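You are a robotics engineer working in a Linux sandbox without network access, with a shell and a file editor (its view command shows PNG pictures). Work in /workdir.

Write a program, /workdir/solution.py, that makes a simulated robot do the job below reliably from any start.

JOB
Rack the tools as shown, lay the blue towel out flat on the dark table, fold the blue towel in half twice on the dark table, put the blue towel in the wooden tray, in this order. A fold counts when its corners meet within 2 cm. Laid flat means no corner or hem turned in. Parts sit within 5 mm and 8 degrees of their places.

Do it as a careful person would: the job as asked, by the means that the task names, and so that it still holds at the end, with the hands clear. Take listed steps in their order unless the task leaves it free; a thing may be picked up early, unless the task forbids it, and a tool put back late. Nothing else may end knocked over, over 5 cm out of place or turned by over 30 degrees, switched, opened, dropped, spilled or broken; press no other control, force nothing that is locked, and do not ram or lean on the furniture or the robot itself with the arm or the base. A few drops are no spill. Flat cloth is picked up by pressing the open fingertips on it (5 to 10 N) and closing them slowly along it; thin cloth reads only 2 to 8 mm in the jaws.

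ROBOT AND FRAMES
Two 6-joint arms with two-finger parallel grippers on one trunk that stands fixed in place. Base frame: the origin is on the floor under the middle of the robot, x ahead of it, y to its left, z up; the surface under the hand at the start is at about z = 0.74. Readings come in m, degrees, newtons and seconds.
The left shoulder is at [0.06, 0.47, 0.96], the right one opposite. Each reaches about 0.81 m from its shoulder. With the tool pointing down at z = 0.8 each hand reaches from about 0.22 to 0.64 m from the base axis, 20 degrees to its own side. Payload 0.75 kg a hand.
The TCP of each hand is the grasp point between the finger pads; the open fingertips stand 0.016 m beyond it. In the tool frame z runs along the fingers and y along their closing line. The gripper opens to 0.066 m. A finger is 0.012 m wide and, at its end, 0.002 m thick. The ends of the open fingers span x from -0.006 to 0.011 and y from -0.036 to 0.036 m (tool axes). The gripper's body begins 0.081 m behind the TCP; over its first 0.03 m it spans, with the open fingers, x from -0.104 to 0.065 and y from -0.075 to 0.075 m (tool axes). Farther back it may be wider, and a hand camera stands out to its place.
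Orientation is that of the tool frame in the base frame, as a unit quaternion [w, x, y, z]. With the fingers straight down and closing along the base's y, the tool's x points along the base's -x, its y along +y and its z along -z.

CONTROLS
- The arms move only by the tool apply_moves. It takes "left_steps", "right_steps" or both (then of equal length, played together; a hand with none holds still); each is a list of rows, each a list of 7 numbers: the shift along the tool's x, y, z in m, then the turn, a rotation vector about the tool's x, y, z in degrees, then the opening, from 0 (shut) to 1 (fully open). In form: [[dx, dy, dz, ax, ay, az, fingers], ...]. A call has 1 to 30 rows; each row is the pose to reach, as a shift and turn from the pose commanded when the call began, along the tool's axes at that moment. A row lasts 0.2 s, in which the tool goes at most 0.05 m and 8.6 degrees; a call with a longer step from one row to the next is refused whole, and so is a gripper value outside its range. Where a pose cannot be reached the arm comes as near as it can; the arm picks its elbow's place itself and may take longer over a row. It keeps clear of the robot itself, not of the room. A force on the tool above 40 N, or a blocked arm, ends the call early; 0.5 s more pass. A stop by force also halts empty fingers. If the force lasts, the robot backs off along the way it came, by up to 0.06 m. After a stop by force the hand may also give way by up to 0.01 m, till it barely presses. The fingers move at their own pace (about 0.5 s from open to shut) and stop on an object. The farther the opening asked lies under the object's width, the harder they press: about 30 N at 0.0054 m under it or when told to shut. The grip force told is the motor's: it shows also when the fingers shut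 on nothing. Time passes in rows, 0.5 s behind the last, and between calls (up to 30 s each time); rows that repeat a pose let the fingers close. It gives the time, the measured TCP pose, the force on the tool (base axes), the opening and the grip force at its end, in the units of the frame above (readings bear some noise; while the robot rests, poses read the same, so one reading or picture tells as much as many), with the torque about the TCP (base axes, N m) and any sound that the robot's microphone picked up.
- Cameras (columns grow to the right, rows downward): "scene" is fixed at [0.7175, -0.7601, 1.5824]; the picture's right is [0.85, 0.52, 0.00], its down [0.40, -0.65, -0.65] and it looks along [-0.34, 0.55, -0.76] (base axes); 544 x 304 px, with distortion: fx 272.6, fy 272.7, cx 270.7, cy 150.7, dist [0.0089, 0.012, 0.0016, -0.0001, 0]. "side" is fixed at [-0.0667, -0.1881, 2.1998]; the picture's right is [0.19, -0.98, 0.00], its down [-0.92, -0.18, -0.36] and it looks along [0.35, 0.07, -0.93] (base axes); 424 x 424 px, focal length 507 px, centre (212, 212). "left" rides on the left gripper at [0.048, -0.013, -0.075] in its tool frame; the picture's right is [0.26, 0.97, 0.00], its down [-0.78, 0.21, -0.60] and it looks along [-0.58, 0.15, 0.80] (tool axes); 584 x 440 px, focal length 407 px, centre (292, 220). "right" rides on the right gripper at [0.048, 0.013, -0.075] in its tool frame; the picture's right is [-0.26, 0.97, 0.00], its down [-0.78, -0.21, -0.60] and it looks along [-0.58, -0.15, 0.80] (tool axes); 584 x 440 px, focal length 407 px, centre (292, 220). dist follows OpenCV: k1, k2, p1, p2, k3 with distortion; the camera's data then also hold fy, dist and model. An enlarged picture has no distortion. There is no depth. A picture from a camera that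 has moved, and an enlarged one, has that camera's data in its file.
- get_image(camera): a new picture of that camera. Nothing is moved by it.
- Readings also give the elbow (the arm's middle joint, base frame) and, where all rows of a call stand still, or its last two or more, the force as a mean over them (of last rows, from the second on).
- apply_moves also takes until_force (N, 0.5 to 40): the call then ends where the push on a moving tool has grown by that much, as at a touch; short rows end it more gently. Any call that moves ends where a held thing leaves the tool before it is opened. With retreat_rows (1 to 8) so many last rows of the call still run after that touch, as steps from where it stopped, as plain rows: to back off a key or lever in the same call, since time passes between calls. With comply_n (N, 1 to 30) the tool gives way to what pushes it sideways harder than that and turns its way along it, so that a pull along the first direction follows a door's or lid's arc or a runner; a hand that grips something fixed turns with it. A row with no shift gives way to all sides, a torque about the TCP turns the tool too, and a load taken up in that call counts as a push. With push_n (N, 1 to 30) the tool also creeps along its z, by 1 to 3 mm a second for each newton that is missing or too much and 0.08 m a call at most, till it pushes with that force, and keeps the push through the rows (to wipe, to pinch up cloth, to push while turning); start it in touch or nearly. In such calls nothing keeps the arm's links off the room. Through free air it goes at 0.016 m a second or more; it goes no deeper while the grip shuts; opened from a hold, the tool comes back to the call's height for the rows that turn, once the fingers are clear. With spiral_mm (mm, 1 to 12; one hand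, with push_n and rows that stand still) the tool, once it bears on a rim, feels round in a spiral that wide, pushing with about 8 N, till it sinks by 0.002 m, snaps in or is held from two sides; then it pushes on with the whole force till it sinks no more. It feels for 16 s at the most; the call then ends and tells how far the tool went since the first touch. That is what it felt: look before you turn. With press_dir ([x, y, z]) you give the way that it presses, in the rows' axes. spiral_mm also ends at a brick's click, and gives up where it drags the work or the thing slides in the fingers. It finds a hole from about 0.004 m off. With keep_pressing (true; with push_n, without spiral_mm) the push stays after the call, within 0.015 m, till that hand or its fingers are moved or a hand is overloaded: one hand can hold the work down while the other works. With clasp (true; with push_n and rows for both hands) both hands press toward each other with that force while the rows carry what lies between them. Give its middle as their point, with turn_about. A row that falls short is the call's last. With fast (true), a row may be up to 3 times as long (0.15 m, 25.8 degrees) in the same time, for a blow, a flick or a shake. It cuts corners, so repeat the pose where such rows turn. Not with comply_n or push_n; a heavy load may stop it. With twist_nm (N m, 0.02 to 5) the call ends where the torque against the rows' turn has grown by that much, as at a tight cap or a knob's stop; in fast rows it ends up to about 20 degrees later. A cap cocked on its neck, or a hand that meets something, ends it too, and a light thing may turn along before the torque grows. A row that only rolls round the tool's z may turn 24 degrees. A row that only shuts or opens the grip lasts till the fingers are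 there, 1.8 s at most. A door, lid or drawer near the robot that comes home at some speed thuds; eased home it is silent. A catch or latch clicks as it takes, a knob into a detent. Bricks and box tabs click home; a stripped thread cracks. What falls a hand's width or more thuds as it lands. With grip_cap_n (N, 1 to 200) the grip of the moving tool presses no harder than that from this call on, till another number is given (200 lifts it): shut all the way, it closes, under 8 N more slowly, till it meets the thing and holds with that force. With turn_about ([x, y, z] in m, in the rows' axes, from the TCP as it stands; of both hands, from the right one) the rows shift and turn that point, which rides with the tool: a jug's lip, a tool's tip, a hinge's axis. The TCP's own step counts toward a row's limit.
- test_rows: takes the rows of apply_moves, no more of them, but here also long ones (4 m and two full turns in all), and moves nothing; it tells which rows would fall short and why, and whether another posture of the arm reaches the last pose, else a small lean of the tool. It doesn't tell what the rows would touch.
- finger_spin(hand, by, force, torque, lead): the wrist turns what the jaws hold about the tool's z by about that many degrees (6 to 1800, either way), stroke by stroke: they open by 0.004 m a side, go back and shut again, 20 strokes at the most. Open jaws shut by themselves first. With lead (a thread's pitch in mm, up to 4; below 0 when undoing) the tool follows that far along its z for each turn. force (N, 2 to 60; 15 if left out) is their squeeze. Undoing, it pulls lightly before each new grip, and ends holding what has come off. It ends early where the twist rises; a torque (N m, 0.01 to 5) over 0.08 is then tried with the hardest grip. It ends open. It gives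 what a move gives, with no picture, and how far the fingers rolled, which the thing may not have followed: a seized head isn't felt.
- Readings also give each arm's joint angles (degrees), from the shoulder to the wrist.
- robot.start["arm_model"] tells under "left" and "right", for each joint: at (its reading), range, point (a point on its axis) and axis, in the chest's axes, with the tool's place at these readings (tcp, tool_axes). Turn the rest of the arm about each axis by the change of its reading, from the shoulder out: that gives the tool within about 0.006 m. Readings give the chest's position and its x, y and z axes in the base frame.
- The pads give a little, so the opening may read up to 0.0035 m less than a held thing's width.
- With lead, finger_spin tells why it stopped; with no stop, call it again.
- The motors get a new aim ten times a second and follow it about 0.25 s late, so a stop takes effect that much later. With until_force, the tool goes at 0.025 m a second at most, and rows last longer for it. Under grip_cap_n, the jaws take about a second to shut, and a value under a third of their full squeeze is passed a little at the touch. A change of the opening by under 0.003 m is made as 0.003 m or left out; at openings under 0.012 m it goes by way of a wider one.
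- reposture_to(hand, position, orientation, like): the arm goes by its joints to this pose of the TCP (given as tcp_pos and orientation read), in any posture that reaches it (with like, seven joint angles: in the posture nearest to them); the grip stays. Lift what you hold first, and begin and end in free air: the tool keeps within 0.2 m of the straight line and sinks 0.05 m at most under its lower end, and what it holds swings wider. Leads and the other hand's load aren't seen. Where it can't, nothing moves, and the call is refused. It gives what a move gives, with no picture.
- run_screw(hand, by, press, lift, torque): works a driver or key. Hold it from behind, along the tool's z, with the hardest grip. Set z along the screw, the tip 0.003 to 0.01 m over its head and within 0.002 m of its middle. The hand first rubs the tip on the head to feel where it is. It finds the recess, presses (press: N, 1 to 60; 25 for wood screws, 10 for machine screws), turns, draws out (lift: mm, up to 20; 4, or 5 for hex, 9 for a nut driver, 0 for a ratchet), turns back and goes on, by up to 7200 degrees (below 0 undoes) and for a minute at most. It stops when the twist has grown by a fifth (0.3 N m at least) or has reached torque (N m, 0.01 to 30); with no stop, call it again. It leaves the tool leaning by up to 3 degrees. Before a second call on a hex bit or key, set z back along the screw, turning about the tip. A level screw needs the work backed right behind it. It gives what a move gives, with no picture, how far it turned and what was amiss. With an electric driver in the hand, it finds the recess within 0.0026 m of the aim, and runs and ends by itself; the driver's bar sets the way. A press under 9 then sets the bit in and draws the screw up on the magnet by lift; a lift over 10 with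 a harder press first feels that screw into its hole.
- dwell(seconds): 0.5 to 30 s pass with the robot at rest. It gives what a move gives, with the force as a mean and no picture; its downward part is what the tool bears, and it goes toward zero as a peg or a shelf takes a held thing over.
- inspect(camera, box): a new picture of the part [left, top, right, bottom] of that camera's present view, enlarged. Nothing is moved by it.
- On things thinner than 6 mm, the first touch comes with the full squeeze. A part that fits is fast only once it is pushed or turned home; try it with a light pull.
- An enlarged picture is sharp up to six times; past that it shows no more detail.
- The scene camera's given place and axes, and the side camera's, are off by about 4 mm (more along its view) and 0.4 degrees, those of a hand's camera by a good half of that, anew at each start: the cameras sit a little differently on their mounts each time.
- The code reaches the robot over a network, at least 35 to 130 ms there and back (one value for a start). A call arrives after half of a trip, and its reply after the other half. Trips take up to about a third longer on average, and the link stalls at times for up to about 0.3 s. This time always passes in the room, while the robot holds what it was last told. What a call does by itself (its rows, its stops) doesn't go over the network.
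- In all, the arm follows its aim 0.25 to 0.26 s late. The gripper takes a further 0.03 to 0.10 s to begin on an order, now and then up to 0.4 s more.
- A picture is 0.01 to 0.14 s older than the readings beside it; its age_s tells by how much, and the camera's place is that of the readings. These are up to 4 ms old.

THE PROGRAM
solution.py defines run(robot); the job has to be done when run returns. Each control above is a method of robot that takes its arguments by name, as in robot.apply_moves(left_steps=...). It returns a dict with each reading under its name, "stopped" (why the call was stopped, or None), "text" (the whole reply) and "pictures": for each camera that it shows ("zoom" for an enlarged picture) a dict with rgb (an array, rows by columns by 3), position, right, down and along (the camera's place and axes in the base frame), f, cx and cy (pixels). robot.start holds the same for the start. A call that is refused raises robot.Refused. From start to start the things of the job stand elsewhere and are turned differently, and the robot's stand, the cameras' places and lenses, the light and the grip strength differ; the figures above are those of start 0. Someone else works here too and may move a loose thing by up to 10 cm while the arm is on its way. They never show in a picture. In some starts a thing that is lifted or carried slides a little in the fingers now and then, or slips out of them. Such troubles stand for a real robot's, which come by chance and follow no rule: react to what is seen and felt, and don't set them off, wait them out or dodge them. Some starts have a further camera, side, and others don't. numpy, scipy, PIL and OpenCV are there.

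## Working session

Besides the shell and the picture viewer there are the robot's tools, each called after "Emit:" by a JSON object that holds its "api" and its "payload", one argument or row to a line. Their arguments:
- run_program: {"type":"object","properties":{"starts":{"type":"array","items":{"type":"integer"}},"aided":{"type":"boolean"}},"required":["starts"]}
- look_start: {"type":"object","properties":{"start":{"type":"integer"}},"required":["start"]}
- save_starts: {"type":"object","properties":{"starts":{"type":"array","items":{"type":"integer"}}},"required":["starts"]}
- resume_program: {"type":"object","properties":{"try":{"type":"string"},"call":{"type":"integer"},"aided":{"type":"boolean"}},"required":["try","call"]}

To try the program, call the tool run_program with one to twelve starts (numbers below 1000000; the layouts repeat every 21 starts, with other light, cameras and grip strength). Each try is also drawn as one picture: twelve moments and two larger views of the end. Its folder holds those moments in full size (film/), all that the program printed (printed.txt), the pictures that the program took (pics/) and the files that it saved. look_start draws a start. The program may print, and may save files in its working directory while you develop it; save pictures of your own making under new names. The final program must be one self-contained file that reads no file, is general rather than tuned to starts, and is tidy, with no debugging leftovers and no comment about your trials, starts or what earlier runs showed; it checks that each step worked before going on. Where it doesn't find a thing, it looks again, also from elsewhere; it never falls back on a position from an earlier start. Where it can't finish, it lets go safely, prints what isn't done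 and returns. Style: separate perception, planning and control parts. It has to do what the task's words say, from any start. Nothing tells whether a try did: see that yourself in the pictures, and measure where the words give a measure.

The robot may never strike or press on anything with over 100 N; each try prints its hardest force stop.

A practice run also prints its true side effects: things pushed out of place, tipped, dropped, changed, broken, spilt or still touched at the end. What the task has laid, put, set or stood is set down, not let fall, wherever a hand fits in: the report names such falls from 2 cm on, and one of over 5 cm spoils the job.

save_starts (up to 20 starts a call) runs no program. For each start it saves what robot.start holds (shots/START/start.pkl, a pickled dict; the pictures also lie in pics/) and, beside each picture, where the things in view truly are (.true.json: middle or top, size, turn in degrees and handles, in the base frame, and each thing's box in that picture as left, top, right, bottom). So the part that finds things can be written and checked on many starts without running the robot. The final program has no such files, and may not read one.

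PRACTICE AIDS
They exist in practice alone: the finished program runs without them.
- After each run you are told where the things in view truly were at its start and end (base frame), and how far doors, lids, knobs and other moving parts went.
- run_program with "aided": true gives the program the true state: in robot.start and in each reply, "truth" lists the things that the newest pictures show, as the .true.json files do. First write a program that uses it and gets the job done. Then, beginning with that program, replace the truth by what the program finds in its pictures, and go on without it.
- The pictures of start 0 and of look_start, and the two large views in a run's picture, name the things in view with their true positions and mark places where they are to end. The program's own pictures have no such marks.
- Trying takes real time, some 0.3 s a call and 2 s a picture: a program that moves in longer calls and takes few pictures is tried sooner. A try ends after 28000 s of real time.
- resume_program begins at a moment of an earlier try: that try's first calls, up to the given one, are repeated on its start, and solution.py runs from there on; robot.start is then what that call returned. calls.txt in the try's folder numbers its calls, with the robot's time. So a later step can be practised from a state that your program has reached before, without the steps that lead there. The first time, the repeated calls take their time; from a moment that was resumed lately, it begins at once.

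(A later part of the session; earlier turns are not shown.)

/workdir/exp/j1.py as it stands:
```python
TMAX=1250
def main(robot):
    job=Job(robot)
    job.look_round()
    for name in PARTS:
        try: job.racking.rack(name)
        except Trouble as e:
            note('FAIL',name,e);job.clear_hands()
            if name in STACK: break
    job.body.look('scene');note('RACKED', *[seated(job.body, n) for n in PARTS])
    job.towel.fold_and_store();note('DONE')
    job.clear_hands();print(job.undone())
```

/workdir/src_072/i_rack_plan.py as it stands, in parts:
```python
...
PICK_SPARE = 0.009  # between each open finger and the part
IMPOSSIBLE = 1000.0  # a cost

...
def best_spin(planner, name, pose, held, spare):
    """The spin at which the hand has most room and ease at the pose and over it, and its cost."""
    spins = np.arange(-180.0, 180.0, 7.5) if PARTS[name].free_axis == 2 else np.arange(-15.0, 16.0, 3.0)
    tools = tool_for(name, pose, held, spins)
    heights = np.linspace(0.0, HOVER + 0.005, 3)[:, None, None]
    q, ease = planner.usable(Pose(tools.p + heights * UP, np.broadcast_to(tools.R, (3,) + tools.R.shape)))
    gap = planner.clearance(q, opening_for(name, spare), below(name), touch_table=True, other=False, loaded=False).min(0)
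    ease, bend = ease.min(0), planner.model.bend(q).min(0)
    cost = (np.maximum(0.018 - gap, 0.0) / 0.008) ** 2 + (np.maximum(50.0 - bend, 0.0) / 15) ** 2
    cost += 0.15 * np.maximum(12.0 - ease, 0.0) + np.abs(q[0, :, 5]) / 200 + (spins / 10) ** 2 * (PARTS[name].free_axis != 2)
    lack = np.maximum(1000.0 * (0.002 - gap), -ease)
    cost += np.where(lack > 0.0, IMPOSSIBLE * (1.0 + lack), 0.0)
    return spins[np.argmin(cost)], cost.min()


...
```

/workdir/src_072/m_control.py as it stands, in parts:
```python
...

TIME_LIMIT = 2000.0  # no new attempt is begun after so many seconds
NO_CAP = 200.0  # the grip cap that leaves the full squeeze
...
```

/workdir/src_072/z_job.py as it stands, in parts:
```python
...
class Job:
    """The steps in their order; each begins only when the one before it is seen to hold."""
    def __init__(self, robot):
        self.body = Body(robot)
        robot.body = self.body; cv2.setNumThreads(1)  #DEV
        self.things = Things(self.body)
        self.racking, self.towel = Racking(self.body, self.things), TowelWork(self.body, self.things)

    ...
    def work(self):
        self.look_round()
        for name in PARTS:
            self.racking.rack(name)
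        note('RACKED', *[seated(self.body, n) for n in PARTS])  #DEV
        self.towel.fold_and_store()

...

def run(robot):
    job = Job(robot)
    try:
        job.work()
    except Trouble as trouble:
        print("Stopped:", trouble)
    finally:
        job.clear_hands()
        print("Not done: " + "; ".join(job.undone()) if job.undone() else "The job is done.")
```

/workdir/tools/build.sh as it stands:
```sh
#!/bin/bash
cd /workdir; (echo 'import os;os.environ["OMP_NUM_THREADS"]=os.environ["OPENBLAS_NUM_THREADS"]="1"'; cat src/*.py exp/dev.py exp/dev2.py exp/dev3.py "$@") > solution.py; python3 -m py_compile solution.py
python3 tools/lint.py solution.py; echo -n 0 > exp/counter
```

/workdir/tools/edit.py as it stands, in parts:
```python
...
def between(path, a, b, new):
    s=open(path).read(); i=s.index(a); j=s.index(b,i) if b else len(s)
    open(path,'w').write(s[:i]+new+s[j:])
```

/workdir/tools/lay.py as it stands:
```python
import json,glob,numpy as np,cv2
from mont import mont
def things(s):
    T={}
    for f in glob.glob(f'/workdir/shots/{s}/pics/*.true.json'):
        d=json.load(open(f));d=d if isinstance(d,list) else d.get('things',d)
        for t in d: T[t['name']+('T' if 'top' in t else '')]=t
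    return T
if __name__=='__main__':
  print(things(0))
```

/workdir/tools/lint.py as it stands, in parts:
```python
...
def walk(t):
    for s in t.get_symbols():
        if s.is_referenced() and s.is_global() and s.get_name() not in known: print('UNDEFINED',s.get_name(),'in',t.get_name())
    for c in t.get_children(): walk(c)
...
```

```bash
cd /workdir; tools/e.sh <<'EOF'
sub('src/i_rack_plan.py','IMPOSSIBLE = 1000.0  # a cost','TIGHT = 1000.0  # the cost of a pose that leaves no margin, and of each further millimetre or degree that it lacks\nIMPOSSIBLE = 3 * TIGHT')
sub('src/i_rack_plan.py','IMPOSSIBLE * (1.0 + lack)','TIGHT * (1.0 + lack)')
EOF
grep -n "IMPOSSIBLE" src/*.py exp/*.py | cut -c1-160; grep -v "#DEV" src/r_towel.py | sed -n 1,470p
```

```text
src/i_rack_plan.py:21:IMPOSSIBLE = 3 * TIGHT
src/i_rack_plan.py:92:        if placing < IMPOSSIBLE:
src/i_rack_plan.py:95:    return min((move for move in moves if move.cost < IMPOSSIBLE), key=lambda move: move.cost, default=None)
# ======================================================================================
# Control: the towel
# ======================================================================================

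TOWEL_SEARCH = np.array([(0.62, -0.35), (0.42, -0.10), (0.40, -0.45), (0.62, 0.0), (0.42, 0.25), (0.65, -0.60)])
TOWEL_STEPS = ("lay the towel flat", "fold it in half", "fold it in half again", "put it in the tray")
STEP_TRIES = {1: 3, 2: 3, 3: 7}  # how often the step after so many others may fail before the towel is spread anew
STAGE_HEIGHTS = CLOTH_Z + np.array([0.0, 0.0, 0.001, 0.003, 0.009])  # of the towel's outline after so many of the steps


class TowelWork:
    """Spreads, folds and puts away the towel."""

    def __init__(self, body, things):
        self.body, self.arms, self.planners, self.room = body, body.arms, body.planners, body.room
        self.things = things
        self.place = TOWEL_SEARCH[0]  # where it is thought to be
        self.spot = TOWEL_SEARCH[1]  # where it is to lie flat
        self.made = self.done = 0  # how many of its steps were made, and how many were seen to hold
        self.inner = {}
        self.misses = []  # places where a pinch got no cloth
        self.rolled_pleats = 0
        self.packet_shifts = cycle((-0.005, 0.003, -0.013, 0.011, -0.001, -0.009, 0.007))

    def holds(self, hand):
        return self.arms[hand].grip == 0 and self.arms[hand].width > LEAST_PLEAT

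    def park(self, *hands):
        goals = {}
        for hand in hands:
            model, place = self.body.models[hand], np.array([0.36, SIDE[hand] * 0.34, 1.06])
            goals[hand] = model.inverse(Pose(place, attitude(model.heading(place), 10.0)))
        self.body.travel({hand: goal for hand, goal in goals.items() if np.abs(goal - self.arms[hand].command).max() > 1.0})

    def view_from_above(self, hand, place, distance, avoid=(), pitch=10.0):
        goal = self.planners[hand].viewpoint(at_height(place, TABLE_Z), distance, pitch, avoid=avoid)
        if goal is None:
            return None
        self.body.travel({hand: goal}, hold=2, grips={hand: MAX_OPENING})
        return self.body.look(hand)

    def view_of_place(self, target, views):
        """A view from above by the nearer hand, but rather by one that has taken few of these views."""
        hand = min(HANDS, key=lambda h: length(target - self.body.models[h].shoulder[:2]) + 0.1 * sum(v.model.hand == h for v in views))
        if length(self.arms[OTHER[hand]].pose.p[:2] - target) < 0.25:
            self.park(OTHER[hand])
        return self.view_from_above(hand, target, 0.40, [view.pose.p for view in views])

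    def views_round(self, place):
        """Views of the table either side of this place, by both hands at once; else one view by the nearer hand."""
        goals = {}
        for hand in HANDS:
            spot = at_height(place + [-0.02, 0.11 * SIDE[hand]], TABLE_Z)
            if length((spot - self.body.models[hand].shoulder)[:2]) < 0.68:
                goal = self.planners[hand].viewpoint(spot, 0.45, 14.0, -20.0 * SIDE[hand], other=goals.get(OTHER[hand], False))
                goals.update({} if goal is None else {hand: goal})
        if len(goals) < 2:
            return list(filter(None, [self.view_of_place(place, [])]))
        self.body.travel(goals, hold=2, grips=dict.fromkeys(goals, MAX_OPENING))
        return [self.body.look(hand) for hand in goals]

    def note_place(self, views):
        towel = TowelMap(views)
        if towel.found:
            self.place = towel.centre

    def first_views(self, place):
        """The folded towel is measured best in one plumb view."""
        if self.made < 3:
            return self.views_round(place)
        self.park("left")
        view = self.view_from_above("right", place, 0.42, pitch=0.0)
        return [view] if view else self.views_round(place)

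    def map_towel(self):
        """Look at the towel from above till its whole outline is seen; if it is not at its last place, search the table."""
        z = STAGE_HEIGHTS[self.made]
        for place in [self.place, *TOWEL_SEARCH]:
            towel = TowelMap(self.first_views(place), z)
            if towel.share() > 0.04:
                break
        else:
            raise Trouble("the towel is not found")
        while len(towel.views) < 5:
            unseen = towel.unseen_rim()
            if len(unseen) < 10 and (len(towel.views) >= 2 or self.made >= 3):
                break
            target = towel.centre if len(unseen) < 10 else (towel.centre + unseen[np.argmax(length(unseen - towel.centre))]) / 2
            view = self.view_of_place(target, towel.views)
            better = view and TowelMap(towel.views + [view], z)
            if not (better and better.found):
                break
            towel = better
        self.place = towel.centre
        return towel

    def work_fingers(self, hands, openings, force, inward, **how):
        """Take the pressing fingers through these openings while the hands go so far toward their inner fingers."""
        first = self.arms[next(iter(hands))].grip
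        t = (openings - first) / (openings[-1] - first + 1e-9)
        quiver = np.outer(np.arange(len(t)) % 2, np.eye(6)[5]) * 0.6 * (inward == 0)
        rows = {hand: resampled(self.arms[hand].model.straight(self.arms[hand].command, self.aim_inward(hand, inward)), t) + quiver for hand in hands}
        self.body.play(rows, dict.fromkeys(hands, openings), **self.body.pushing(hands, force), **how)

    def inward(self, hand):
        return self.inner[hand] * unit(self.arms[hand].aim.R[:2, 1])

    def aim_inward(self, hand, distance):
        return Pose(self.arms[hand].aim.p + at_height(distance * self.inward(hand), 0.0), self.arms[hand].aim.R)

    def touch_down(self, targets, force, **how):
        """From just above the targets, press the fingertips on the cloth."""
        for height in (0.012, 0.002):
            self.body.steer({hand: raised(t, height) for hand, t in targets.items()})
        self.body.press(targets, force, 4, **how)

    def close_on_cloth(self, targets, force, anchored):
        """From just above the targets: press the open fingertips on the cloth and close them slowly along it."""
        self.touch_down(targets, force)
        self.work_fingers(targets, np.append(np.linspace(PINCH_OPENING, 0.0, 9)[1:], [0.0] * 3), force, anchored * PINCH_OPENING / 2, grip_cap_n=CLOTH_SQUEEZE)
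        self.tighten(targets)

    def tighten(self, hands):
        """Shut again the fingers that have stopped on the cloth with too little squeeze."""
        for cap in (0.8 * CLOTH_SQUEEZE, CLOTH_SQUEEZE):
            weak = [hand for hand in hands if self.holds(hand) and self.arms[hand].squeeze < 0.5 * CLOTH_SQUEEZE]
            if weak:
                self.body.set_grips(dict.fromkeys(weak, 0.0), grip_cap_n=cap)

    def hover(self, pinches, opening=PINCH_OPENING):
        """Bring the open hands over their pinches; returns the tool poses on the cloth."""
        if pinches is None:
            raise Slip
        targets = {hand: self.body.models[hand].forward(pinch.posture) for hand, pinch in pinches.items()}
        self.inner.update({hand: pinch.inner for hand, pinch in pinches.items()})
        close = len(targets) == 2 and length(targets["left"].p - targets["right"].p) < 0.2
        for back, aside, height in [(0.02, 0.08, 0.09)] * bool(close) + [(0.0, 0.0, 0.06)]:
            self.body.travel({hand: self.body.models[hand].inverse(Pose(t.p + [-back, aside * SIDE[hand], height], t.R)) for hand, t in targets.items()},
                             hold=1, grips=dict.fromkeys(pinches, opening), gap=0.02)
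        return targets

    def pinch(self, targets, anchored=False, firmness=1.0, least=LEAST_PLEAT):
        """Pinch the cloth below the hands; a hand that gets too little of it tries again, with more weight on one finger."""
        self.body.settle({hand: raised(t, 0.028) for hand, t in targets.items()})
        for force, lean in ((8.0, 0.0), (10.0, 1.0), (10.0, -1.0)):
            self.close_on_cloth({hand: Pose(t.p, t.R @ turn(0, lean)) for hand, t in targets.items()}, firmness * force, anchored)
            targets = {hand: t for hand, t in targets.items() if self.arms[hand].width < least or not self.holds(hand)}
            if not targets:
                return
            self.undo_pinch(targets, anchored * PINCH_OPENING / 2)
        self.misses += [t.p[:2] for t in targets.values()]
        raise Slip

    def plan(self, places, **how):
        busy = any(self.holds(hand) or self.arms[hand].fingertip[2] < TABLE_Z + 0.03 for hand in HANDS if hand not in places)
        return plan_pinches(self.planners, places, other=None if busy else False, **how)

    def pinch_tip(self, hand, tip, later_turn=0.0):
        self.pinch(self.hover(self.plan({hand: (tip.place + TIP_DEPTH * tip.inward, tip.inward, 0.0, later_turn)})))

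    def lower(self, hands, height, shift=np.zeros(2), floor=CLOTH_Z):
        """Bring the fingertips down to this height over the floor."""
        self.body.settle({hand: tool_at(at_height(self.arms[hand].fingertip[:2] + shift, floor + height), self.arms[hand].pose.R) for hand in hands})

    def undo_pinch(self, hands, outward=0.0):
        """Opened while they press and go so far outward, the fingers pull their pleat smooth again."""
        self.work_fingers(hands, np.append(np.linspace(0.012, PINCH_OPENING, 7), PINCH_OPENING), 5.0, -outward, grip_cap_n=NO_CAP)
        self.body.lift(hands, 0.04)

    def let_go(self, hands):
        """Open the fingers and draw them up."""
        self.body.set_grips({hand: max(self.arms[hand].grip, 0.025) for hand in hands}, grip_cap_n=NO_CAP)
        self.body.lift(hands, 0.09)

    def yaws(self, turned=0.0):
        return {hand: yaw_of(arm.aim.R) + turned for hand, arm in self.arms.items()}

    def carry(self, yaws, apart, stations, speed=0.15, hold=0, upright=False):
        """Lead the hands, so far apart from right to left, through these places of their middle and heights without a stop."""
        paths = {hand: self.arms[hand].command[None] for hand in yaws}
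        for middle, height in stations:
            starts = {hand: path[-1] for hand, path in paths.items()}
            places = {hand: at_height(np.add(middle, SIDE[hand] * apart / 2), CLOTH_Z + height) for hand in yaws}
            leg = carrying_paths(self.planners, starts, plan_holds(self.planners, places, yaws, starts, upright))
            paths = {hand: np.concatenate([path, leg[hand][1:]]) for hand, path in paths.items()}
        self.body.follow(paths, speed, hold)
        if not all(self.holds(hand) for hand in yaws):
            raise Slip

    def holding(self):
        return [hand for hand in HANDS if self.holds(hand)]

    def grips(self):
        """The middle between the fingertips that hold the cloth, and the way from the right one to the left."""
        tips = np.array([self.arms[hand].fingertip[:2] for hand in self.holding()])
        return tips.mean(0), tips[0] - tips[-1]

    def hoist(self, drop, longest=0.0, turned=None, upright=False):
        """Lift the cloth till it hangs free, and draw it taut between the hands, to this span at the most."""
        yaws, (middle, apart) = {hand: self.yaws()[hand] for hand in self.holding()}, self.grips()
        for height, speed in ((0.05, 0.1), (drop + 0.09, 0.18)):
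            self.carry(yaws, apart, [(middle, height)], speed, upright=upright)
        span, gain = length(apart), np.inf
        while span < longest - 0.008 and gain > 0.016:
            self.carry(yaws, unit(apart) * min(span + 0.03, longest), [(middle, drop + 0.09)], hold=1)
            gain = length(self.grips()[1]) - span
            span += gain
        turned = wrap(90.0 - bearing(apart)) if turned is None else turned
        return Hang({hand: yaw + turned for hand, yaw in yaws.items()}, span * direction(bearing(apart) + turned), drop, upright)

    def bring(self, hang, *stations, speed=0.12, hold=0, upright=False):
        self.carry(hang.yaws, hang.apart, stations, speed, hold, upright or hang.upright)

    def sway(self, hang, middle):
        """Swing the cloth to and fro, so that what lies on top of it falls down."""
        self.bring(hang, (middle, hang.drop + 0.09), speed=0.15)
        swing = 0.035 * np.append(np.tile([1.0, 0.0, -1.0, 0.0], 3), [0.0] * 3)
        aims = {hand: self.arms[hand].aim for hand in hang.yaws}
        self.body.play({hand: self.body.models[hand].inverse(Pose(aim.p + np.outer(swing, [1.0, 0.0, 0.0]), aim.R)) for hand, aim in aims.items()})

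    def lay_forward(self, hang, end, back=0.01, dip=0.05):
        """Let the cloth down before the table, so much farther back and so far below its top, and draw it over the edge to the end.

        It has to hang still first, since a corner that swings onto the table's top gets tucked under.
        """
        start, height = np.array([BEFORE_TABLE - back, end[1]]), min(hang.drop - dip, end[0] - BEFORE_TABLE - 0.10)
        self.bring(hang, (start + 0.025 * AHEAD, hang.drop + 0.075), speed=0.15, hold=2)
        self.bring(hang, (start, hang.drop + 0.055), speed=0.05, hold=5)
        self.bring(hang, (start, height), speed=0.09)
        self.bring(hang, (end - (height + 0.025) * AHEAD, height))
        self.bring(hang, (end - 0.02 * AHEAD, 0.025), speed=0.10, upright=True)
        self.lower(hang.yaws, 0.007, 0.02 * AHEAD)
        self.let_go(hang.yaws)

    def pin(self, corners, onward):
        """Press the fingertips on the cloth inside these far corners, from where the hands can go on by that shift."""
        places = {hand: (corner - [0.02, 0.035 * SIDE[hand]], LEFTWARD, 0.0, 0.0, 45.0, False, onward) for hand, corner in corners.items()}
        targets = self.hover(self.plan(places), 0.02)
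        self.body.settle({hand: raised(t, 0.028) for hand, t in targets.items()})
        self.touch_down(targets, 6.0, keep_pressing=True)

    def drag(self, corners):
        """Slide the pinned far corners to where they belong, and lift the hands."""
        aside = np.clip(self.spot[1] - np.mean([corner[1] - SIDE[hand] * TOWEL_LONG / 2 for hand, corner in corners.items()]), -0.03, 0.03)
        shifts = {hand: (np.clip(self.spot[0] + TOWEL_SHORT / 2 - corner[0], 0.02, 0.14), aside + 0.004 * SIDE[hand]) for hand, corner in corners.items()}
        self.body.shift({hand: shifted(self.arms[hand].aim, shift) for hand, shift in shifts.items()}, 0.05, 1, push_n=6.0)
        self.body.lift(corners, 0.09)

    def pull_in(self, towel):
        """Drag the towel that hangs over the table's edge onto the table."""
        corners = {hand: towel.outer_corner([1.0, SIDE[hand]]) for hand in HANDS}
        self.pin(corners, (self.spot[0] + TOWEL_SHORT / 2 - min(corner[0] for corner in corners.values())) * AHEAD)
        self.drag(corners)

    def far_corner(self, hand, edge):
        """The far corner on the hand's side of the towel, whose far edge is about that far out."""
        view = self.view_from_above(hand, np.array([edge - 0.03, self.spot[1] + SIDE[hand] * 0.15]), 0.30)
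        towel = view and TowelMap([view])
        if not (towel and towel.found and towel.outline[:, 0].max() > TABLE_FRONT + 0.12):
            raise Slip
        return towel.outer_corner([1.0, SIDE[hand]])

    def lay_backward(self, hang):
        """Draw the cloth down toward the robot till the held hem hangs over the table's edge, and drag it back by its far corners.

        One hand at a time changes over, so that the towel cannot slide off. If it is still doubled, it is laid forward instead.
        """
        y, free = self.spot[1], hang.drop + 0.018
        start = plan_run(self.planners, self.room, y)
        end = TABLE_FRONT - (0.015 if start > 0.515 else 0.035)
        self.bring(hang, ((start, y), free + 0.03), speed=0.15, hold=4)
        run = ((start - 0.03, free + 0.008), (start - 0.11, free - 0.028), (start - 0.16, free - 0.065), (end + 0.02, 0.035), (end, 0.02))
        self.bring(hang, *[((x, y), height) for x, height in run])
        if not covers(self.body.look("scene"), (TABLE_FRONT + 0.04, y - 0.14), (TABLE_FRONT + 0.18, y + 0.14)):
            self.lay_forward(hang, self.spot + 0.10 * AHEAD)
            return
        pinned = {}
        with suppress(Slip):
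            for hand in HANDS:
                self.let_go([hand])
                corner = self.far_corner(hand, end + free)
                self.pin({hand: corner}, (self.spot[0] + TOWEL_SHORT / 2 - end - free) * AHEAD)
                pinned[hand] = corner
        if pinned:
            self.drag(pinned)

    def set_down(self):
        """Put on the table whatever the hands still hold, and open them."""
        idle = [hand for hand in HANDS if not self.holds(hand)]
        for hand in idle:
            if self.arms[hand].grip == 0 or self.arms[hand].fingertip[2] < TABLE_Z + 0.03:
                self.let_go([hand])
        for hand in sorted(HANDS, key=lambda hand: -self.arms[hand].fingertip[0]):
            arm = self.arms[hand]
            if self.holding() == [hand] and (arm.fingertip[2] > TABLE_Z + 0.08 or arm.fingertip[0] < TABLE_FRONT + 0.03):
                self.park(OTHER[hand])
                with suppress(Slip, Trouble):
                    for height in (max(arm.fingertip[2] - CLOTH_Z, 0.40), 0.04):
                        self.carry({hand: self.yaws()[hand]}, np.zeros(2), [(self.spot + [0.03, 0.05 * SIDE[hand]], height)])
            if arm.grip == 0:
                self.let_go([hand])

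    def pick_heap(self, towel):
        """Pinch an outer tip of the heap with the right hand, a true corner if one shows."""
        rim = towel.outline[::6]
        share, inward, _ = towel.around(rim)
        places = rim + TIP_DEPTH * inward
        cost = 12.0 * share + sum(2.0 * (length(places - miss) < 0.04) for miss in self.misses)
        cost -= sum(1.5 * (length(rim - corner.place) < 0.008) for corner in towel.corners() if corner.flaw < 1.0)
        found = self.plan({"right": (places, inward, cost)})
        if found is None:
            raise Trouble("the towel is out of reach")
        self.park("left")
        self.pinch(self.hover(found))

    def hang_and_draw(self, tip, way):
        """Let the towel hang from the right hand, then draw it over the table's edge so that its lowest tip trails."""
        arm, none = self.arms["right"], np.zeros(2)
        shoulder, here = arm.model.shoulder[:2], arm.fingertip[:2]
        entry = tip - way * (tip[0] - BEFORE_TABLE) / way[0]
        self.carry({"right": self.yaws()["right"]}, none, [(shoulder + unit(here - shoulder) * min(length(here - shoulder), 0.58), 0.458)], 0.2)
        for station in ((entry, 0.448), (entry, 0.298), (tip + 0.06 * way, 0.298), (tip + 0.38 * way, 0.033)):
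            self.carry({"right": bearing(way) + 90.0 * np.sign(self.inner["right"])}, none, [station], 0.18)
        self.lower(["right"], 0.006, 0.015 * way)

    def trailing_corner(self, target, way):
        """The far end of the towel that the right hand has drawn out, as the left hand's camera shows it."""
        views = []
        for _ in range(3):
            views.append(self.view_from_above("left", target, 0.30, [v.pose.p for v in views]))
            if views[-1] is None:
                break
            towel = TowelMap(views)
            if not towel.found:
                target = target + 0.08 * way
                continue
            target = towel.outline[np.argmax(length(towel.outline - self.arms["right"].fingertip[:2]))]
            tip = towel.tip_near(target, 0.02)
            if tip is not None:
                return towel.corner(tip)
        raise Slip

    def hold_two_points(self, towel):
        """Draw the towel out by tip after tip till it trails by its diagonal, and take the far end with the left hand."""
        tip, way = plan_lane(self.planners, self.room)
        self.pick_heap(towel)
        for least in (0.36, 0.35, 0.30, 0.28):
            self.hang_and_draw(tip, way)
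            corner = self.trailing_corner(tip + 0.03 * way, way)
            reach = length(corner.place - self.arms["right"].fingertip[:2])
            if reach > least:
                self.pinch_tip("left", corner, wrap(-90.0 - bearing(way)))
                return
            self.let_go(["right"])
            self.park("left")
            self.pinch_tip("right", corner)
        raise Slip

    def lay_doubled(self, towel):
        """Lay the towel from the ends of a diagonal, so that its other corners lie open."""
        self.hold_two_points(towel)
        hang = self.hoist(0.21, TOWEL_DIAGONAL - 2 * TIP_DEPTH - PINCH_OPENING + 0.015)
        self.sway(hang, self.spot - 0.06 * AHEAD)
        self.lay_forward(hang, self.spot + 0.10 * AHEAD)

    def lay_by_hem(self, towel, change):
        """Take the best open long edge by its ends, for a change rather the far one, and lay the towel down from it.

        Returns False if no such edge is within reach.
        """
        hems = [hem for hem in towel.hems_from_corners() + towel.hems_on_outline() if hem.length > 0.25]
        far = -0.1 if change else 0.01
        for hem in sorted(hems, key=lambda h: sum(0.02 * max(end.flaw, 1.0) + far * end.place[0] for end in h.ends) - min(h.length, TOWEL_LONG - 0.015)):
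            ends = dict(zip(HANDS, sorted(hem.ends, key=lambda end: -end.place[1])))
            apart = ends["left"].place - ends["right"].place
            turned = wrap(90.0 - bearing(apart))
            found = self.plan({hand: (*grip_at(end), 0.0, turned, 15.0 if end.flaw < ROUGH else 60.0) for hand, end in ends.items()}, anchored=True)
            if found is None:
                continue
            self.pinch(self.hover(found), anchored=True)
            drop = np.hypot(TOWEL_SHORT - HEM_INSET - PINCH_OPENING / 2, max(TOWEL_LONG - hem.length - 0.03, 0.0))
            hang = self.hoist(drop, length(self.grips()[1]) + max(TOWEL_LONG - length(apart), 0.0))
            self.lay_backward(hang)
            return True
        return False

    def choose_spot(self):
        """Choose the place for the flat towel, by where the tray stands now."""
        last = self.things.poses.get("tray")
        if not self.things.sight_again("tray") and last:
            self.things.put("tray", last)
        self.spot = plan_spot(self.planners, self.room)

    def spread(self, towel, anew):
        """Work the towel till it lies flat, or once at least if it is to be laid anew, and return its map."""
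        best, stalls, pulled, allowed = 0.0, 0.0, False, 1.0
        while anew or towel.unevenness() > allowed:
            self.body.check_time()
            share, anew = towel.share(), False
            allowed += 0.025 * (share > 0.94)
            pulled = not pulled and share > 0.32 and towel.outline[:, 0].min() < TABLE_FRONT + 0.003
            with suppress(Slip, Trouble):
                if pulled:
                    self.pull_in(towel)
                else:
                    best, stalls = max(best, share), 0.0 if share > best + 0.03 else stalls + (0.7 if share > 0.92 else 1.0)
                    if stalls >= 2:
                        self.choose_spot()
                    if not (share > 0.27 and stalls < 2 and self.lay_by_hem(towel, stalls > 0 and share > 0.8)):
                        best, stalls = 0.0, 0.0
                        self.lay_doubled(towel)
            self.set_down()
            self.place = self.spot
            towel = self.map_towel()
        return towel

    def fold_sheet(self, towel):
        """Lift the flat towel by the ends of its middle stripe, and lay it with its halves on each other."""
        box = towel.box
        along, way = box.axes[0] * np.sign(box.axes[0][1]), box.axes[1]
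        places = {hand: towel.middle_line(box.centre + SIDE[hand] * (box.size[0] / 2 - 0.025) * along, way) for hand in HANDS}
        targets = self.hover(self.plan({hand: (place, way) for hand, place in places.items()}, slack=0.0))
        bias = towel.middle_from_stripe(way) - TOP_SHORTER[0] * np.sign(way[0])
        for hand, target in targets.items():
            step = way_to_stripe([self.body.look(hand)], (target.p + target.R @ FINGERTIP)[:2], way)
            if step is not None:
                targets[hand] = Pose(target.p + at_height((step + bias) * way, 0.0), target.R)
        self.pinch(targets)
        gaps = [stripe_gap(self.body.look(hand)) for hand in HANDS]
        if min(gaps) < LEAST_STRIPE_GAP - 0.002 * self.rolled_pleats:
            self.rolled_pleats += 1
            self.undo_pinch(targets)
            raise Slip
        fold = np.array([FIRST_FOLD_X, self.spot[1]])
        self.made, self.place = 2, fold - TOWEL_SHORT / 4 * AHEAD
        self.lay_forward(self.hoist((TOWEL_SHORT - PINCH_OPENING) / 2), fold - PINCH_OPENING / 2 * AHEAD)

    def take_ridge(self, far, drawn, surface):
        """Draw the far hand's pinch to that pose and close the other hand on the ridge over the surface; raise it higher for each new try."""
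        near = OTHER[far]
        for lift, height in RIDGE_HEIGHTS:
            self.body.steer({far: raised(drawn, lift)}, 0.04)
            for above in (0.007, 0.0):
                self.body.steer({near: raised(surface, height + above)})
            self.body.set_grips({near: 0.0}, 6, grip_cap_n=CLOTH_SQUEEZE)
            self.tighten([near])
            if RIDGE_READING[0] < self.arms[near].width < RIDGE_READING[1] and self.holds(far):
                return
            self.body.set_grips({near: PINCH_OPENING}, 3)
            self.body.lift([near], 0.012)
        raise Slip

    def fold_strip(self, towel):
        """Lift the strip by both ends of its middle line, and lay it with its halves on each other.

        Only a pinch at the closed side gets both layers. It raises a ridge across the strip, which the other hand then takes.
        """
        box = towel.box
        way, outward = box.axes[0], box.axes[1] * np.sign(box.axes[1][0])
        inside = [towel.middle_line(box.centre + side * (box.size[1] / 2 - 0.03) * outward, way) for side in (1.0, -1.0)]
        closed, opened = towel.edge_from(inside[0], outward), towel.edge_from(inside[1], -outward)
        far, draw, found = plan_ridge(self.planners, closed - FOLD_INSET * outward, opened + OPEN_INSET * outward)
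        targets, near = self.hover(found), OTHER[far]
        targets = {hand: shifted(target, TOP_SHORTER[1] * SIDE[far] * across(outward), 0.002) for hand, target in targets.items()}
        self.body.settle({hand: raised(target, 0.028) for hand, target in targets.items()})
        self.touch_down({near: targets[near]}, 6.0)
        surface = Pose(at_height(targets[near].p, self.arms[near].pose.p[2]), targets[near].R)
        self.body.lift([near], 0.02)
        self.body.settle({near: shifted(targets[near], -draw - 0.012 * outward, 0.028)})
        self.pinch({far: shifted(targets[far], -draw)}, firmness=1.2, least=LEAST_DOUBLE_PLEAT)
```

```bash
cd /workdir; tools/e.sh <<'EOF'
sub('src/m_control.py','TIME_LIMIT = 2000.0','TIME_LIMIT = 1350.0')
sub('src/z_job.py','robot.body = self.body; cv2.setNumThreads(1)  #DEV','robot.body = self.body  #DEV')
between('src/z_job.py','def run(robot):','    finally:','''def run(robot):
    cv2.setNumThreads(1)  # the room's time goes by the processor time used
    job = Job(robot)
    try:
        job.work()
    except Exception as error:  # whatever ends the work, the hands are to be cleared
        print("Stopped:", repr(error))
''')
EOF
cat > tools/final.sh <<'EOF'
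#!/bin/bash
cd /workdir; cat src/*.py | grep -v "#DEV" > ${1:-solution.py}; python3 -m py_compile ${1:-solution.py}; python3 tools/lint.py ${1:-solution.py}
EOF
chmod +x tools/final.sh; tools/final.sh final.py; cat tools/lint.py | head -40; wc final.py; grep -n "note(\|pickle\|traceback\|truth\|open(\|print(\|DEV\|start [0-9]\|trial\|\.log\b" final.py | cut -c1-170; awk 'length>160' final.py | wc -l; awk 'BEGIN{b=0} /^$/{b++; if(b>2) print "blank", NR; next} {b=0}' final.py; tail -50 final.py
```

```text
import symtable,sys,builtins
src=open(sys.argv[1]).read();top=symtable.symtable(src,'x','exec')
known={s.get_name() for s in top.get_symbols() if s.is_assigned() or s.is_imported() or s.is_namespace()}|set(dir(builtins))|{'__class__'}
def walk(t):
    for s in t.get_symbols():
        if s.is_referenced() and s.is_global() and s.get_name() not in known: print('UNDEFINED',s.get_name(),'in',t.get_name())
    for c in t.get_children(): walk(c)
walk(top)
  2873  18152 154201 final.py
445:    shade = view.flatten(cv2.GaussianBlur(np.log(rgb[..., 1:].mean(2) + 10), (0, 0), 0.6), chart)
863:    return np.log(rgb[..., 0] / rgb[..., 2])
1102:        shade = view.sample(np.log(cv2.GaussianBlur(view.rgb.astype(np.float32), (0, 0), 0.7).sum(-1) + 20.0), view.project(spots)[0])
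2870:        print("Stopped:", repr(error))
2873:        print("Not done: " + "; ".join(job.undone()) if job.undone() else "The job is done.")
1


# ======================================================================================
# The job
# ======================================================================================

class Job:
    """The steps in their order; each begins only when the one before it is seen to hold."""

    def __init__(self, robot):
        self.body = Body(robot)
        self.things = Things(self.body)
        self.racking, self.towel = Racking(self.body, self.things), TowelWork(self.body, self.things)

    def look_round(self):
        views = survey(self.body)
        self.racking.note_rests()
        self.towel.note_place(views)
        if "stand" in self.things.search(list(SHAPES), views):
            raise Trouble("the tool stand is not found")

    def work(self):
        self.look_round()
        for name in PARTS:
            self.racking.rack(name)
        self.towel.fold_and_store()

    def clear_hands(self):
        """Put down whatever is still held, and take the hands away."""
        with suppress(Slip, Trouble):
            self.racking.free_hand()
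        with suppress(Slip, Trouble):
            self.towel.set_down()
        with suppress(Trouble):
            self.towel.park(*HANDS)

    def undone(self):
        return ["rack the " + name for name in PARTS if name not in self.racking.racked] + list(TOWEL_STEPS[self.towel.done:])


def run(robot):
    cv2.setNumThreads(1)  # the room's time goes by the processor time used
    job = Job(robot)
    try:
        job.work()
    except Exception as error:  # whatever ends the work, the hands are to be cleared
        print("Stopped:", repr(error))
    finally:
        job.clear_hands()
        print("Not done: " + "; ".join(job.undone()) if job.undone() else "The job is done.")
```

```bash
cd /workdir; grep -v "#DEV" src/m_control.py | sed -n 1,200p; cat tools/csmoke.py | cut -c1-220
```

```text
# ======================================================================================
# Control: moving the arms
# ======================================================================================

TIME_LIMIT = 1350.0  # no new attempt is begun after so many seconds
NO_CAP = 200.0  # the grip cap that leaves the full squeeze
SLACK = np.array([0.12, 0.85, 0.37, 0.1, 0.15, 0.1])  # how far each joint's friction lets it trail its command, either way
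JOINT_STIFFNESS = 4.0  # N m a degree
TOOL_STIFFNESS = 800.0  # N a metre, upward


class Arm:
    """What is known of one arm: its model, the joint angles last commanded and the latest readings."""

    def __init__(self, hand, start):
        self.hand = hand
        self.model = ArmModel(hand, start)
        self.take_readings(start)
        self.command = self.joints
        self.command_known = True
        self.slack, self.sag = np.zeros((2, 6))
        self.grip = self.width

    def take_readings(self, reply):
        w, x, y, z = reply[self.hand + "_orientation"]
        self.read = Pose(np.array(reply[self.hand + "_tcp_pos"]), Rotation.from_quat([x, y, z, w]).as_matrix())
        self.angles = [float(angle) for angle in reply[self.hand + "_joint angles"]]
        self.force = np.array(reply.get(self.hand + "_mean force", reply[self.hand + "_force"]))
        self.width = reply[self.hand + "_gripper_width"]
        self.squeeze = reply[self.hand + "_finger_force"]

    @property
    def joints(self):
        return self.model.true_joints(self.read, self.angles)

    @property
    def command(self):
        """The true joint angles that the arm would have without the sag and friction of its joints."""
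        return self._sent + self.model.errors[:6]

    @command.setter
    def command(self, q):
        self._sent = q - self.model.errors[:6]

    @property
    def pose(self):
        """Where the tool truly is."""
        return self.model.forward(self.joints)

    @property
    def aim(self):
        return self.model.forward(self.command)

    @property
    def fingertip(self):
        return self.pose.p + self.pose.R @ FINGERTIP

    def allowing_for_lag(self, target):
        """The aim that brings the tool to the target if it keeps its present lag."""
        pose, aim = self.pose, self.aim
        return Pose(target.p + aim.p - pose.p, aim.R @ pose.R.T @ target.R)

    def take_commands(self, path):
        """Note the commands that were just run. Over short moves the sag is averaged, since each ends a little off by chance."""
        weight = 1.0 if np.abs(path[-1] - self.command).max() > 4.0 else 0.75
        for step in np.diff(np.vstack([self.command, path]), axis=0):
            self.slack = np.clip(self.slack + step, -SLACK, SLACK)
        self.command = path[-1]
        self.sag += weight * (self.command - self.slack - self.joints - self.sag)

    def leading(self, target):
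        """Commands that take up the joints' slack at once and then lead the tool straight to the target."""
        path = self.model.straight(self.joints, target)
        way = path[-1] - (self.command - self.slack - self.sag)
        return np.vstack([self.command, path + self.sag + np.where(np.abs(way) > 0.06, np.sign(way) * SLACK, self.slack)])

    def give_under(self, force):
        """How far the commands have to run ahead of the joints for a push of this force straight down."""
        heights = self.model.forward(self.joints + 0.01 * np.vstack([np.zeros(6), np.eye(6)])).p[:, 2]
        return force * (heights[0] - heights[1:]) / np.radians(0.01) / JOINT_STIFFNESS

    def rows(self, path, grips):
        p, R = self.model.forward(self._sent)
        poses = self.model.forward(path - self.model.errors[:6])
        shifts, turns = (poses.p - p) @ R, to_rotvec(R.T @ poses.R)
        return np.column_stack([shifts, turns, np.clip(grips / MAX_OPENING, 0.0, 1.0)]).tolist()


def eased(count):
    """Fractions of a way for so many rows, with a gentle start and end."""
    speed = np.minimum(np.minimum(np.arange(count) + 1, count - np.arange(count)), 2.5)
    return np.cumsum(speed) / speed.sum()


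def resampled(path, fractions):
    return np.stack([np.interp(fractions, np.linspace(0.0, 1.0, len(path)), column) for column in path.T], -1)


class Body:
    """Both arms and the cameras. All poses and angles are true ones; the readings' errors are dealt with here."""

    ROW_TIME = 0.2

    def __init__(self, robot):
        self.robot = robot
        self.room = Room()
        self.arms = {hand: Arm(hand, robot.start) for hand in HANDS}
        self.models = {hand: arm.model for hand, arm in self.arms.items()}
        self.planners = {hand: Planner(self.arms[hand], self.arms[OTHER[hand]], self.room) for hand in HANDS}
        self.fixed_cameras = [name for name in robot.start["pictures"] if name not in HANDS]
        self.reply = robot.start

    def _call(self, name, **arguments):
        try:
            self.reply = getattr(self.robot, name)(**arguments)
        except self.robot.Refused as refusal:
            raise Trouble("the robot refused a call: %s" % refusal) from refusal
        for arm in self.arms.values():
            arm.take_readings(self.reply)

    def look(self, camera, box=None):
        """A new view, or this part of it enlarged, with the robot's own parts marked as blocked."""
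        if box is None:
            picture = self.robot.get_image(camera=camera)["pictures"][camera]
        else:
            picture = self.robot.inspect(camera=camera, box=box)["pictures"]["zoom"]
        view = View(picture, self.models[camera], self.arms[camera].width) if camera in HANDS else View(picture)
        for hand, arm in self.arms.items():
            if hand != camera:
                view.hide_balls(*arm.model.balls(arm.joints, arm.width))
        return view

    def check_time(self):
        if self.reply["t"] > TIME_LIMIT:
            raise Trouble("the work has taken too long")

    def wait(self, seconds):
        self._call("dwell", seconds=seconds)

    def play(self, rows, grips=None, **how):
        """Run rows of joint angles, the same number for each hand. Returns whether all of them were run."""
        count = len(next(iter(rows.values())))
        grips = {hand: np.broadcast_to((grips or {}).get(hand, self.arms[hand].grip), count) for hand in rows}
        for part in np.array_split(np.arange(count), -(-count // 30)):
            steps = {hand + "_steps": self.arms[hand].rows(rows[hand][part], grips[hand][part]) for hand in rows}
            self._call("apply_moves", **steps, **how)
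            cut_short = bool(self.reply["stopped"]) or any("out of reach" in key for key in self.reply)
            for hand in rows:
                arm = self.arms[hand]
                arm.grip = float(grips[hand][part[-1]])
                arm.take_commands(rows[hand][part])
                if cut_short:
                    arm.command, arm.command_known, arm.sag = arm.joints, False, np.zeros(6)
                elif "push_n" in how:
                    aim = arm.aim
                    way = aim.R @ how.get("press_dir", (0.0, 0.0, 1.0))
                    crept = way * ((arm.pose.p - aim.p) @ way + 0.003)
                    arm.command, arm.command_known = arm.model.inverse(Pose(aim.p + crept, aim.R)), False
            if cut_short:
                return False
        return True

    def follow(self, paths, speed=0.2, hold=0, grips=None, **how):
        """Lead the hands along their paths in step, at this speed at the most, and stay for some rows."""
        fine = np.linspace(0.0, 1.0, 129)
        costs = np.full(128, 1e-4)
        for hand, path in paths.items():
            q = resampled(path, fine)
            p, R = self.models[hand].forward(q)
            costs = np.max([costs, length(np.diff(p, axis=0)) / (speed * self.ROW_TIME), np.abs(np.diff(q, axis=0)).max(1) / 12.0,
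                            length(to_rotvec(np.swapaxes(R[:-1], 1, 2) @ R[1:])) / 7.8], 0)
        count = int(np.ceil(costs.sum()))
        while np.diff(eased(count), prepend=0.0).max() * costs.sum() > 1.0:
            count += 1
        stations = np.interp(np.append(eased(count), [1.0] * hold) * costs.sum(), np.append(0.0, np.cumsum(costs)), fine)
        return self.play({hand: resampled(path, stations) for hand, path in paths.items()}, grips, **how)

    def glide(self, goals, speed=0.2, hold=0, grips=None):
        """Go straight to these postures."""
        paths = {hand: self.models[hand].glide(self.arms[hand].command, goal) for hand, goal in goals.items()}
        return self.follow(paths, speed, hold, grips)

    def travel(self, goals, speed=0.2, hold=0, grips=None, gap=0.03, **how):
        """Go to these postures by free routes; both arms at once if they keep clear of each other that way."""
        for hand in goals:
            self.regain_command(hand)
        if len(goals) == 2:
            paths = {hand: self.planners[hand].route(goal, gap, other=False, **how) for hand, goal in goals.items()}
            apart = [self.planners["left"].clearance(paths["left"], other=other, **how) for other in (paths["right"], False)]
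            if (apart[0] >= np.minimum(apart[1], min(apart[0][0], apart[0][-1], 0.03))).all():
                return self.follow(paths, speed, hold, grips)
        order = sorted(goals, key=lambda hand: -self.planners[hand].clearance(goals[hand], **how))
        return all([self.follow({hand: self.planners[hand].route(goals[hand], gap, **how)}, speed, hold, grips) for hand in order])

    def shift(self, aims, speed=0.1, hold=0, grips=None, **how):
        """Move the aims straight to poses nearby."""
        paths = {hand: self.models[hand].straight(self.arms[hand].command, aim) for hand, aim in aims.items()}
        for hand, path in paths.items():
            if np.abs(np.diff(path, axis=0)).max() > 20.0:
                paths[hand] = self.models[hand].glide(self.arms[hand].command, path[-1])
import sys,os,time,traceback
from fake import Fake
from lay import things
import numpy as np
src=open('/workdir/solution.py').read()
for n in map(int,sys.argv[1:]) if len(sys.argv)>1 else range(21):
    d=f'/tmp/smoke_start{n}';os.makedirs(d,exist_ok=True);os.chdir(d)
    g={'__name__':'sol'};exec(compile(src,'solution.py','exec'),g);globals().update({k:v for k,v in g.items() if k not in ('__name__','sys','os','src','n')})
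    g['TowelMap0']=g['TowelMap'];g["told"]=g["corners"]=g['spread_of']=g['corners_now']=lambda *r:'';g['way_to_stripe']=g['way_to_edge']=lambda *a:None;g['RIDGE_READING']=(0,1);g["stripe_gap"]=lambda v:1;g["cloth_on_fing
    class Syn(TowelMap):
        def __init__(s,c,size,ang):
            s.chart=chart=Chart((0.20,-0.90),(1.0,0.55),0.0015);P=chart.places();s.ax=turn(2,ang)[:2,:2].T;L=(P-c)@s.ax.T;s.views=[]
            s.mask=(np.abs(L)<np.array(size)/2).all(-1)&(P[...,0]>.258);s.seen=np.ones(chart.shape,bool);s.whiteness=((L[...,1]%.044)<.01)*1.*s.mask
            s.area=s.mask.sum()*chart.step**2;s.found=True;s.outline=chart.place(max(cv2.findContours(s.mask.astype(np.uint8),cv2.RETR_EXTERNAL,cv2.CHAIN_APPROX_NONE)[0],key=len)[:,0,::-1]);s.centre=P[s.mask].mean(0);s.b
        def stripes_near(s,p): return s.ax[0]
    class Blind:
        def __init__(s,*a): pass
        found=True;outline=np.array([[.47,0]])
        def edge_from(s,p,w): return p+.03*w
        def outer_corner(s,w): return np.array([.47,c[1]+w[1]*.185])
    g['TowelMap']=Blind
    F=Fake(n);b=Body(F);T=things(n%21);T.update(things(n%21+21) if n%21<19 else {});X=Things(b);b.room.wall_y=T['dark tableT']['top'][1]+.74
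    for k in ('stand','tray','leaflet'):
        t=T.get(NAMES[k])
        if t and 'yaw' in t: X.put(k,Pose(at_height(t['centre'],TABLE_Z),turn(2,t['yaw'])))
    for k in PARTS: X.put(k,seat_of(k,X.poses))
    if 'spoon rest' in T: t=T['spoon rest'];b.room.solids['spoon rest']=[Solid(t['centre'],TABLE_Z+REST_TOP,(.05,.016),t['yaw'])]
    GAP=[1];play0=b.play
    def play(rows,*a,**k):
        gp=b.planners['left'].gap_to_other(*[rows.get(h,b.arms[h].command[None]) for h in HANDS]).min();GAP[0]=min(GAP[0],gp)
        if gp<.008 and os.environ.get("V"): print(round(gp,3),[x.name for x in traceback.extract_stack()][-6:-1])
        return play0(rows,*a,**k)
    b.play=play
    W=TowelWork(b,X);X.sight_again=lambda n:True;c=W.spot=plan_spot(b.planners,b.room);pk=plan_packet(b.planners,b.room);e=np.array([.445,c[1]]);out=[n,c.round(3),'crowd %.2f'%b.room.crowding(c[None],np.array([.1325,.182
    def far():
        m=Syn(c,S,90);H=[h for h in m.hems_from_corners() if h.ends[0].place[0]>c[0]];m.hems_from_corners=lambda:H;m.hems_on_outline=lambda:[];return W.lay_by_hem(m,True)
    def wing(sg):
        m=Syn(c,S,90);a=np.array([.31,c[1]-sg*.07]);e=np.array([.52,c[1]+sg*.2]);w=unit(e-a);i=across(w)*-sg
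        m.hems_from_corners=lambda:[Hem([Corner(a,unit(w+i),w,.5),Corner(e,unit(i-w),-w,2.)],length(e-a))];m.hems_on_outline=lambda:[];return W.lay_by_hem(m,True)
    def dbl():
        tip,way=plan_lane(b.planners,b.room);W.trailing_corner=lambda t,w:Corner(tip+.01*way,way,way,.5);W.lay_doubled(Syn(np.array(T['blue towel']['centre'][:2]),(.17,.14),20))
    def intray():
        tip,way=plan_lane(b.planners,b.room);W.trailing_corner=lambda t,w:Corner(tip+.01*way,way,way,.5);t=T['wooden tray'];W.lay_doubled(Syn(np.array(t['centre'][:2]),(.21,.16),t['yaw']))
    def tray(sg): g["PACKET_READING"]=(0,1);W.into_tray(Syn(pk-[.095,0],(.19,.14),5*sg))
    def cover():
        vs=W.views_round(c);ch=Chart(c-[.15,.2],c+[.15,.2],.004);out.append('cover %.3f'%np.max([v.coverage(ch,.742,.5)>0 for v in vs],0).mean())
    if os.environ.get('COV'):
        for vx,vy,vd,vp,vw in eval(os.environ['COV']):
            g['VAR'].update(vx=vx,vy=vy,vd=vd,vp=vp,vw=vw);W.park(*HANDS);t=F.t
            vs=W.views_round(c);ch=Chart(c-[.16,.21],c+[.16,.21],.02);M=np.array([v.coverage(ch,.742,.5)>0 for v in vs]);print(n,(vx,vy,vd,vp,vw),len(vs),'cover %.3f both %.2f t %.0f'%(M.max(0).mean(),M.min(0).mean(),F.t
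            if os.environ.get('V'):
                for r in (M[0]+2*M[-1])[::-1,::-1]: print(''.join('.LR#'[i] for i in r))
        continue
    for name,f in (('map',cover),('dbl',dbl),('w+',lambda:wing(1)),('w-',lambda:wing(-1)),('near',lambda:W.lay_by_hem(Syn(c,S,90))),('far',far),('pull',lambda:W.pull_in(Syn(c-[.11,0],S,90))),('f1',lambda:W.fold_sheet(Syn
                   ('f2',lambda:W.fold_strip(Syn(e-.068*AHEAD,(.37,.136),90))),('intray',intray),('t+',lambda:tray(1)),('t-',lambda:tray(-1))):
        t=F.t
        if os.environ.get('ONLY') and name not in os.environ['ONLY'].split(): continue
        try: W.park(*HANDS);GAP[0]=1;r=f();out.append('%s %.0f gap %.0f%s'%(name,F.t-t,GAP[0]*1e3,' FALSE' if r is False else ''))
        except Exception as ex:
            out.append('%s %r@%s'%(name,ex,[x.name for x in traceback.extract_tb(ex.__traceback__)][-3:]));b.set_grips(dict.fromkeys(HANDS,.06))
            if not isinstance(ex,(Slip,Trouble)): traceback.print_exc(limit=-1);sys.exit()
    print(*out,[l.split()[1] for l in open('o.txt') if l.startswith(' way')],flush=True)
```

```bash
cd /workdir; python3 - <<'EOF'
import ast,re,collections
src=open('final.py').read();t=ast.parse(src)
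cnt=collections.Counter(re.findall(r'[A-Za-z_][A-Za-z_0-9]*',re.sub(r'"""[\s\S]*?"""|#.*','',src)))
names=set()
for n in ast.walk(t):
    if isinstance(n,(ast.FunctionDef,ast.ClassDef)): names.add(n.name)
    if isinstance(n,(ast.Import,ast.ImportFrom)): names|={(a.asname or a.name) for a in n.names}
    if isinstance(n,ast.Attribute) and isinstance(n.ctx,ast.Store): names.add(n.attr)
for n in t.body:
    if isinstance(n,ast.Assign):
        for x in ast.walk(n.targets[0]):
            if isinstance(x,ast.Name): names.add(x.id)
print('unused',sorted(n for n in names if cnt[n]<2))
for f in ast.walk(t):
    if isinstance(f,ast.FunctionDef):
        st={x.id for x in ast.walk(f) if isinstance(x,ast.Name) and isinstance(x.ctx,ast.Store)}|{a.arg for a in f.args.args}
        ld={x.id for x in ast.walk(f) if isinstance(x,ast.Name) and isinstance(x.ctx,ast.Load)}
        u=st-ld-{'_','self'}
        if u: print(f.name,f.lineno,u)
EOF
awk 'length>160{print NR": "$0}' final.py; grep -n "^# [A-Z]" final.py | cut -c1-130 | head -70; (tools/build.sh exp/j1.py; cd tools; ONLY="t+ t-" timeout 60 python csmoke.py 3 & timeout 60 python rsmoke.py 13; wait)
```

```text
unused ['fixed_cameras', 'foot_radius', 'on_level', 'wait']
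contour 561 {'eye'}
629:     "muddler": TurnedShape([(0.0141, 0.0009), (0.015, 0.003), (0.0147, 0.035), (0.0093, 0.084), (0.0126, 0.140), (0.0112, 0.147), (0.006, 0.152), (0.0, 0.152)]),
16:# Geometry and kinematics
33:# Balls (x, y, z, radius) in the tool frame; a finger's y counts outward from its pad.
303:# Perception: views and calibration
306:# One open finger's outline: (x, y, z) in the tool frame, y counted outward from its pad.
527:# Perception: what the rigid things look like
644:# Perception: finding the rigid things
836:# Perception: the towel
1142:# Planning: free space, postures and routes
1316:# Planning: where and how to work the towel
1321:# Its way in that, and in closing in on the fold: how far outside the edge the outer fingertip is, how high, and the opening.
1324:# The readings of jaws that hold all layers of the folded towel: as they lie, and in a pleat. Wider jaws are wedged on a hump
1329:# The way of the hand that lays the folded towel in the tray: how far beyond the tray's middle, and how high.
1343:# A posture on the cloth, and the side (along the tool's y) of the inner finger.
1345:# The yaws of the hands that hold the cloth, the way from the right one to the left, how far the cloth hangs down,
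1508:# Planning: taking and placing the tools
1511:# How a part is held: its pivot (own frame) lies on the tool's z, so far beyond the TCP, the first choice being the safer.
1512:# It may turn about the free axis.
1513:# It ends on its support, with its origin so high over that one's, after going down by the depth from where it first fits in.
1605:# Control: moving the arms
1885:# Control: first look round
1888:# Views for the calibration and the first search: spot on the table (y toward the hand's own
1914:# Where on the table each thing is sought at first, as two corners, and the least fit by which it counts as seen.
1992:# Control: racking the tools
1995:# Shifts from a seat's estimated place at which a part is tried, one after the other.
2269:# Control: the towel
2827:# The job
3 [0.415 0.055] crowd 0.19 [ 0.48 -0.03] t+ 38 gap 147 t- 36 gap 147 []
shaker 234
strainer 265
cap 293
jigger 330
muddler 366
askew
askew
spoon 421
['lay the towel flat', 'fold it in half', 'fold it in half again', 'put it in the tray']
```

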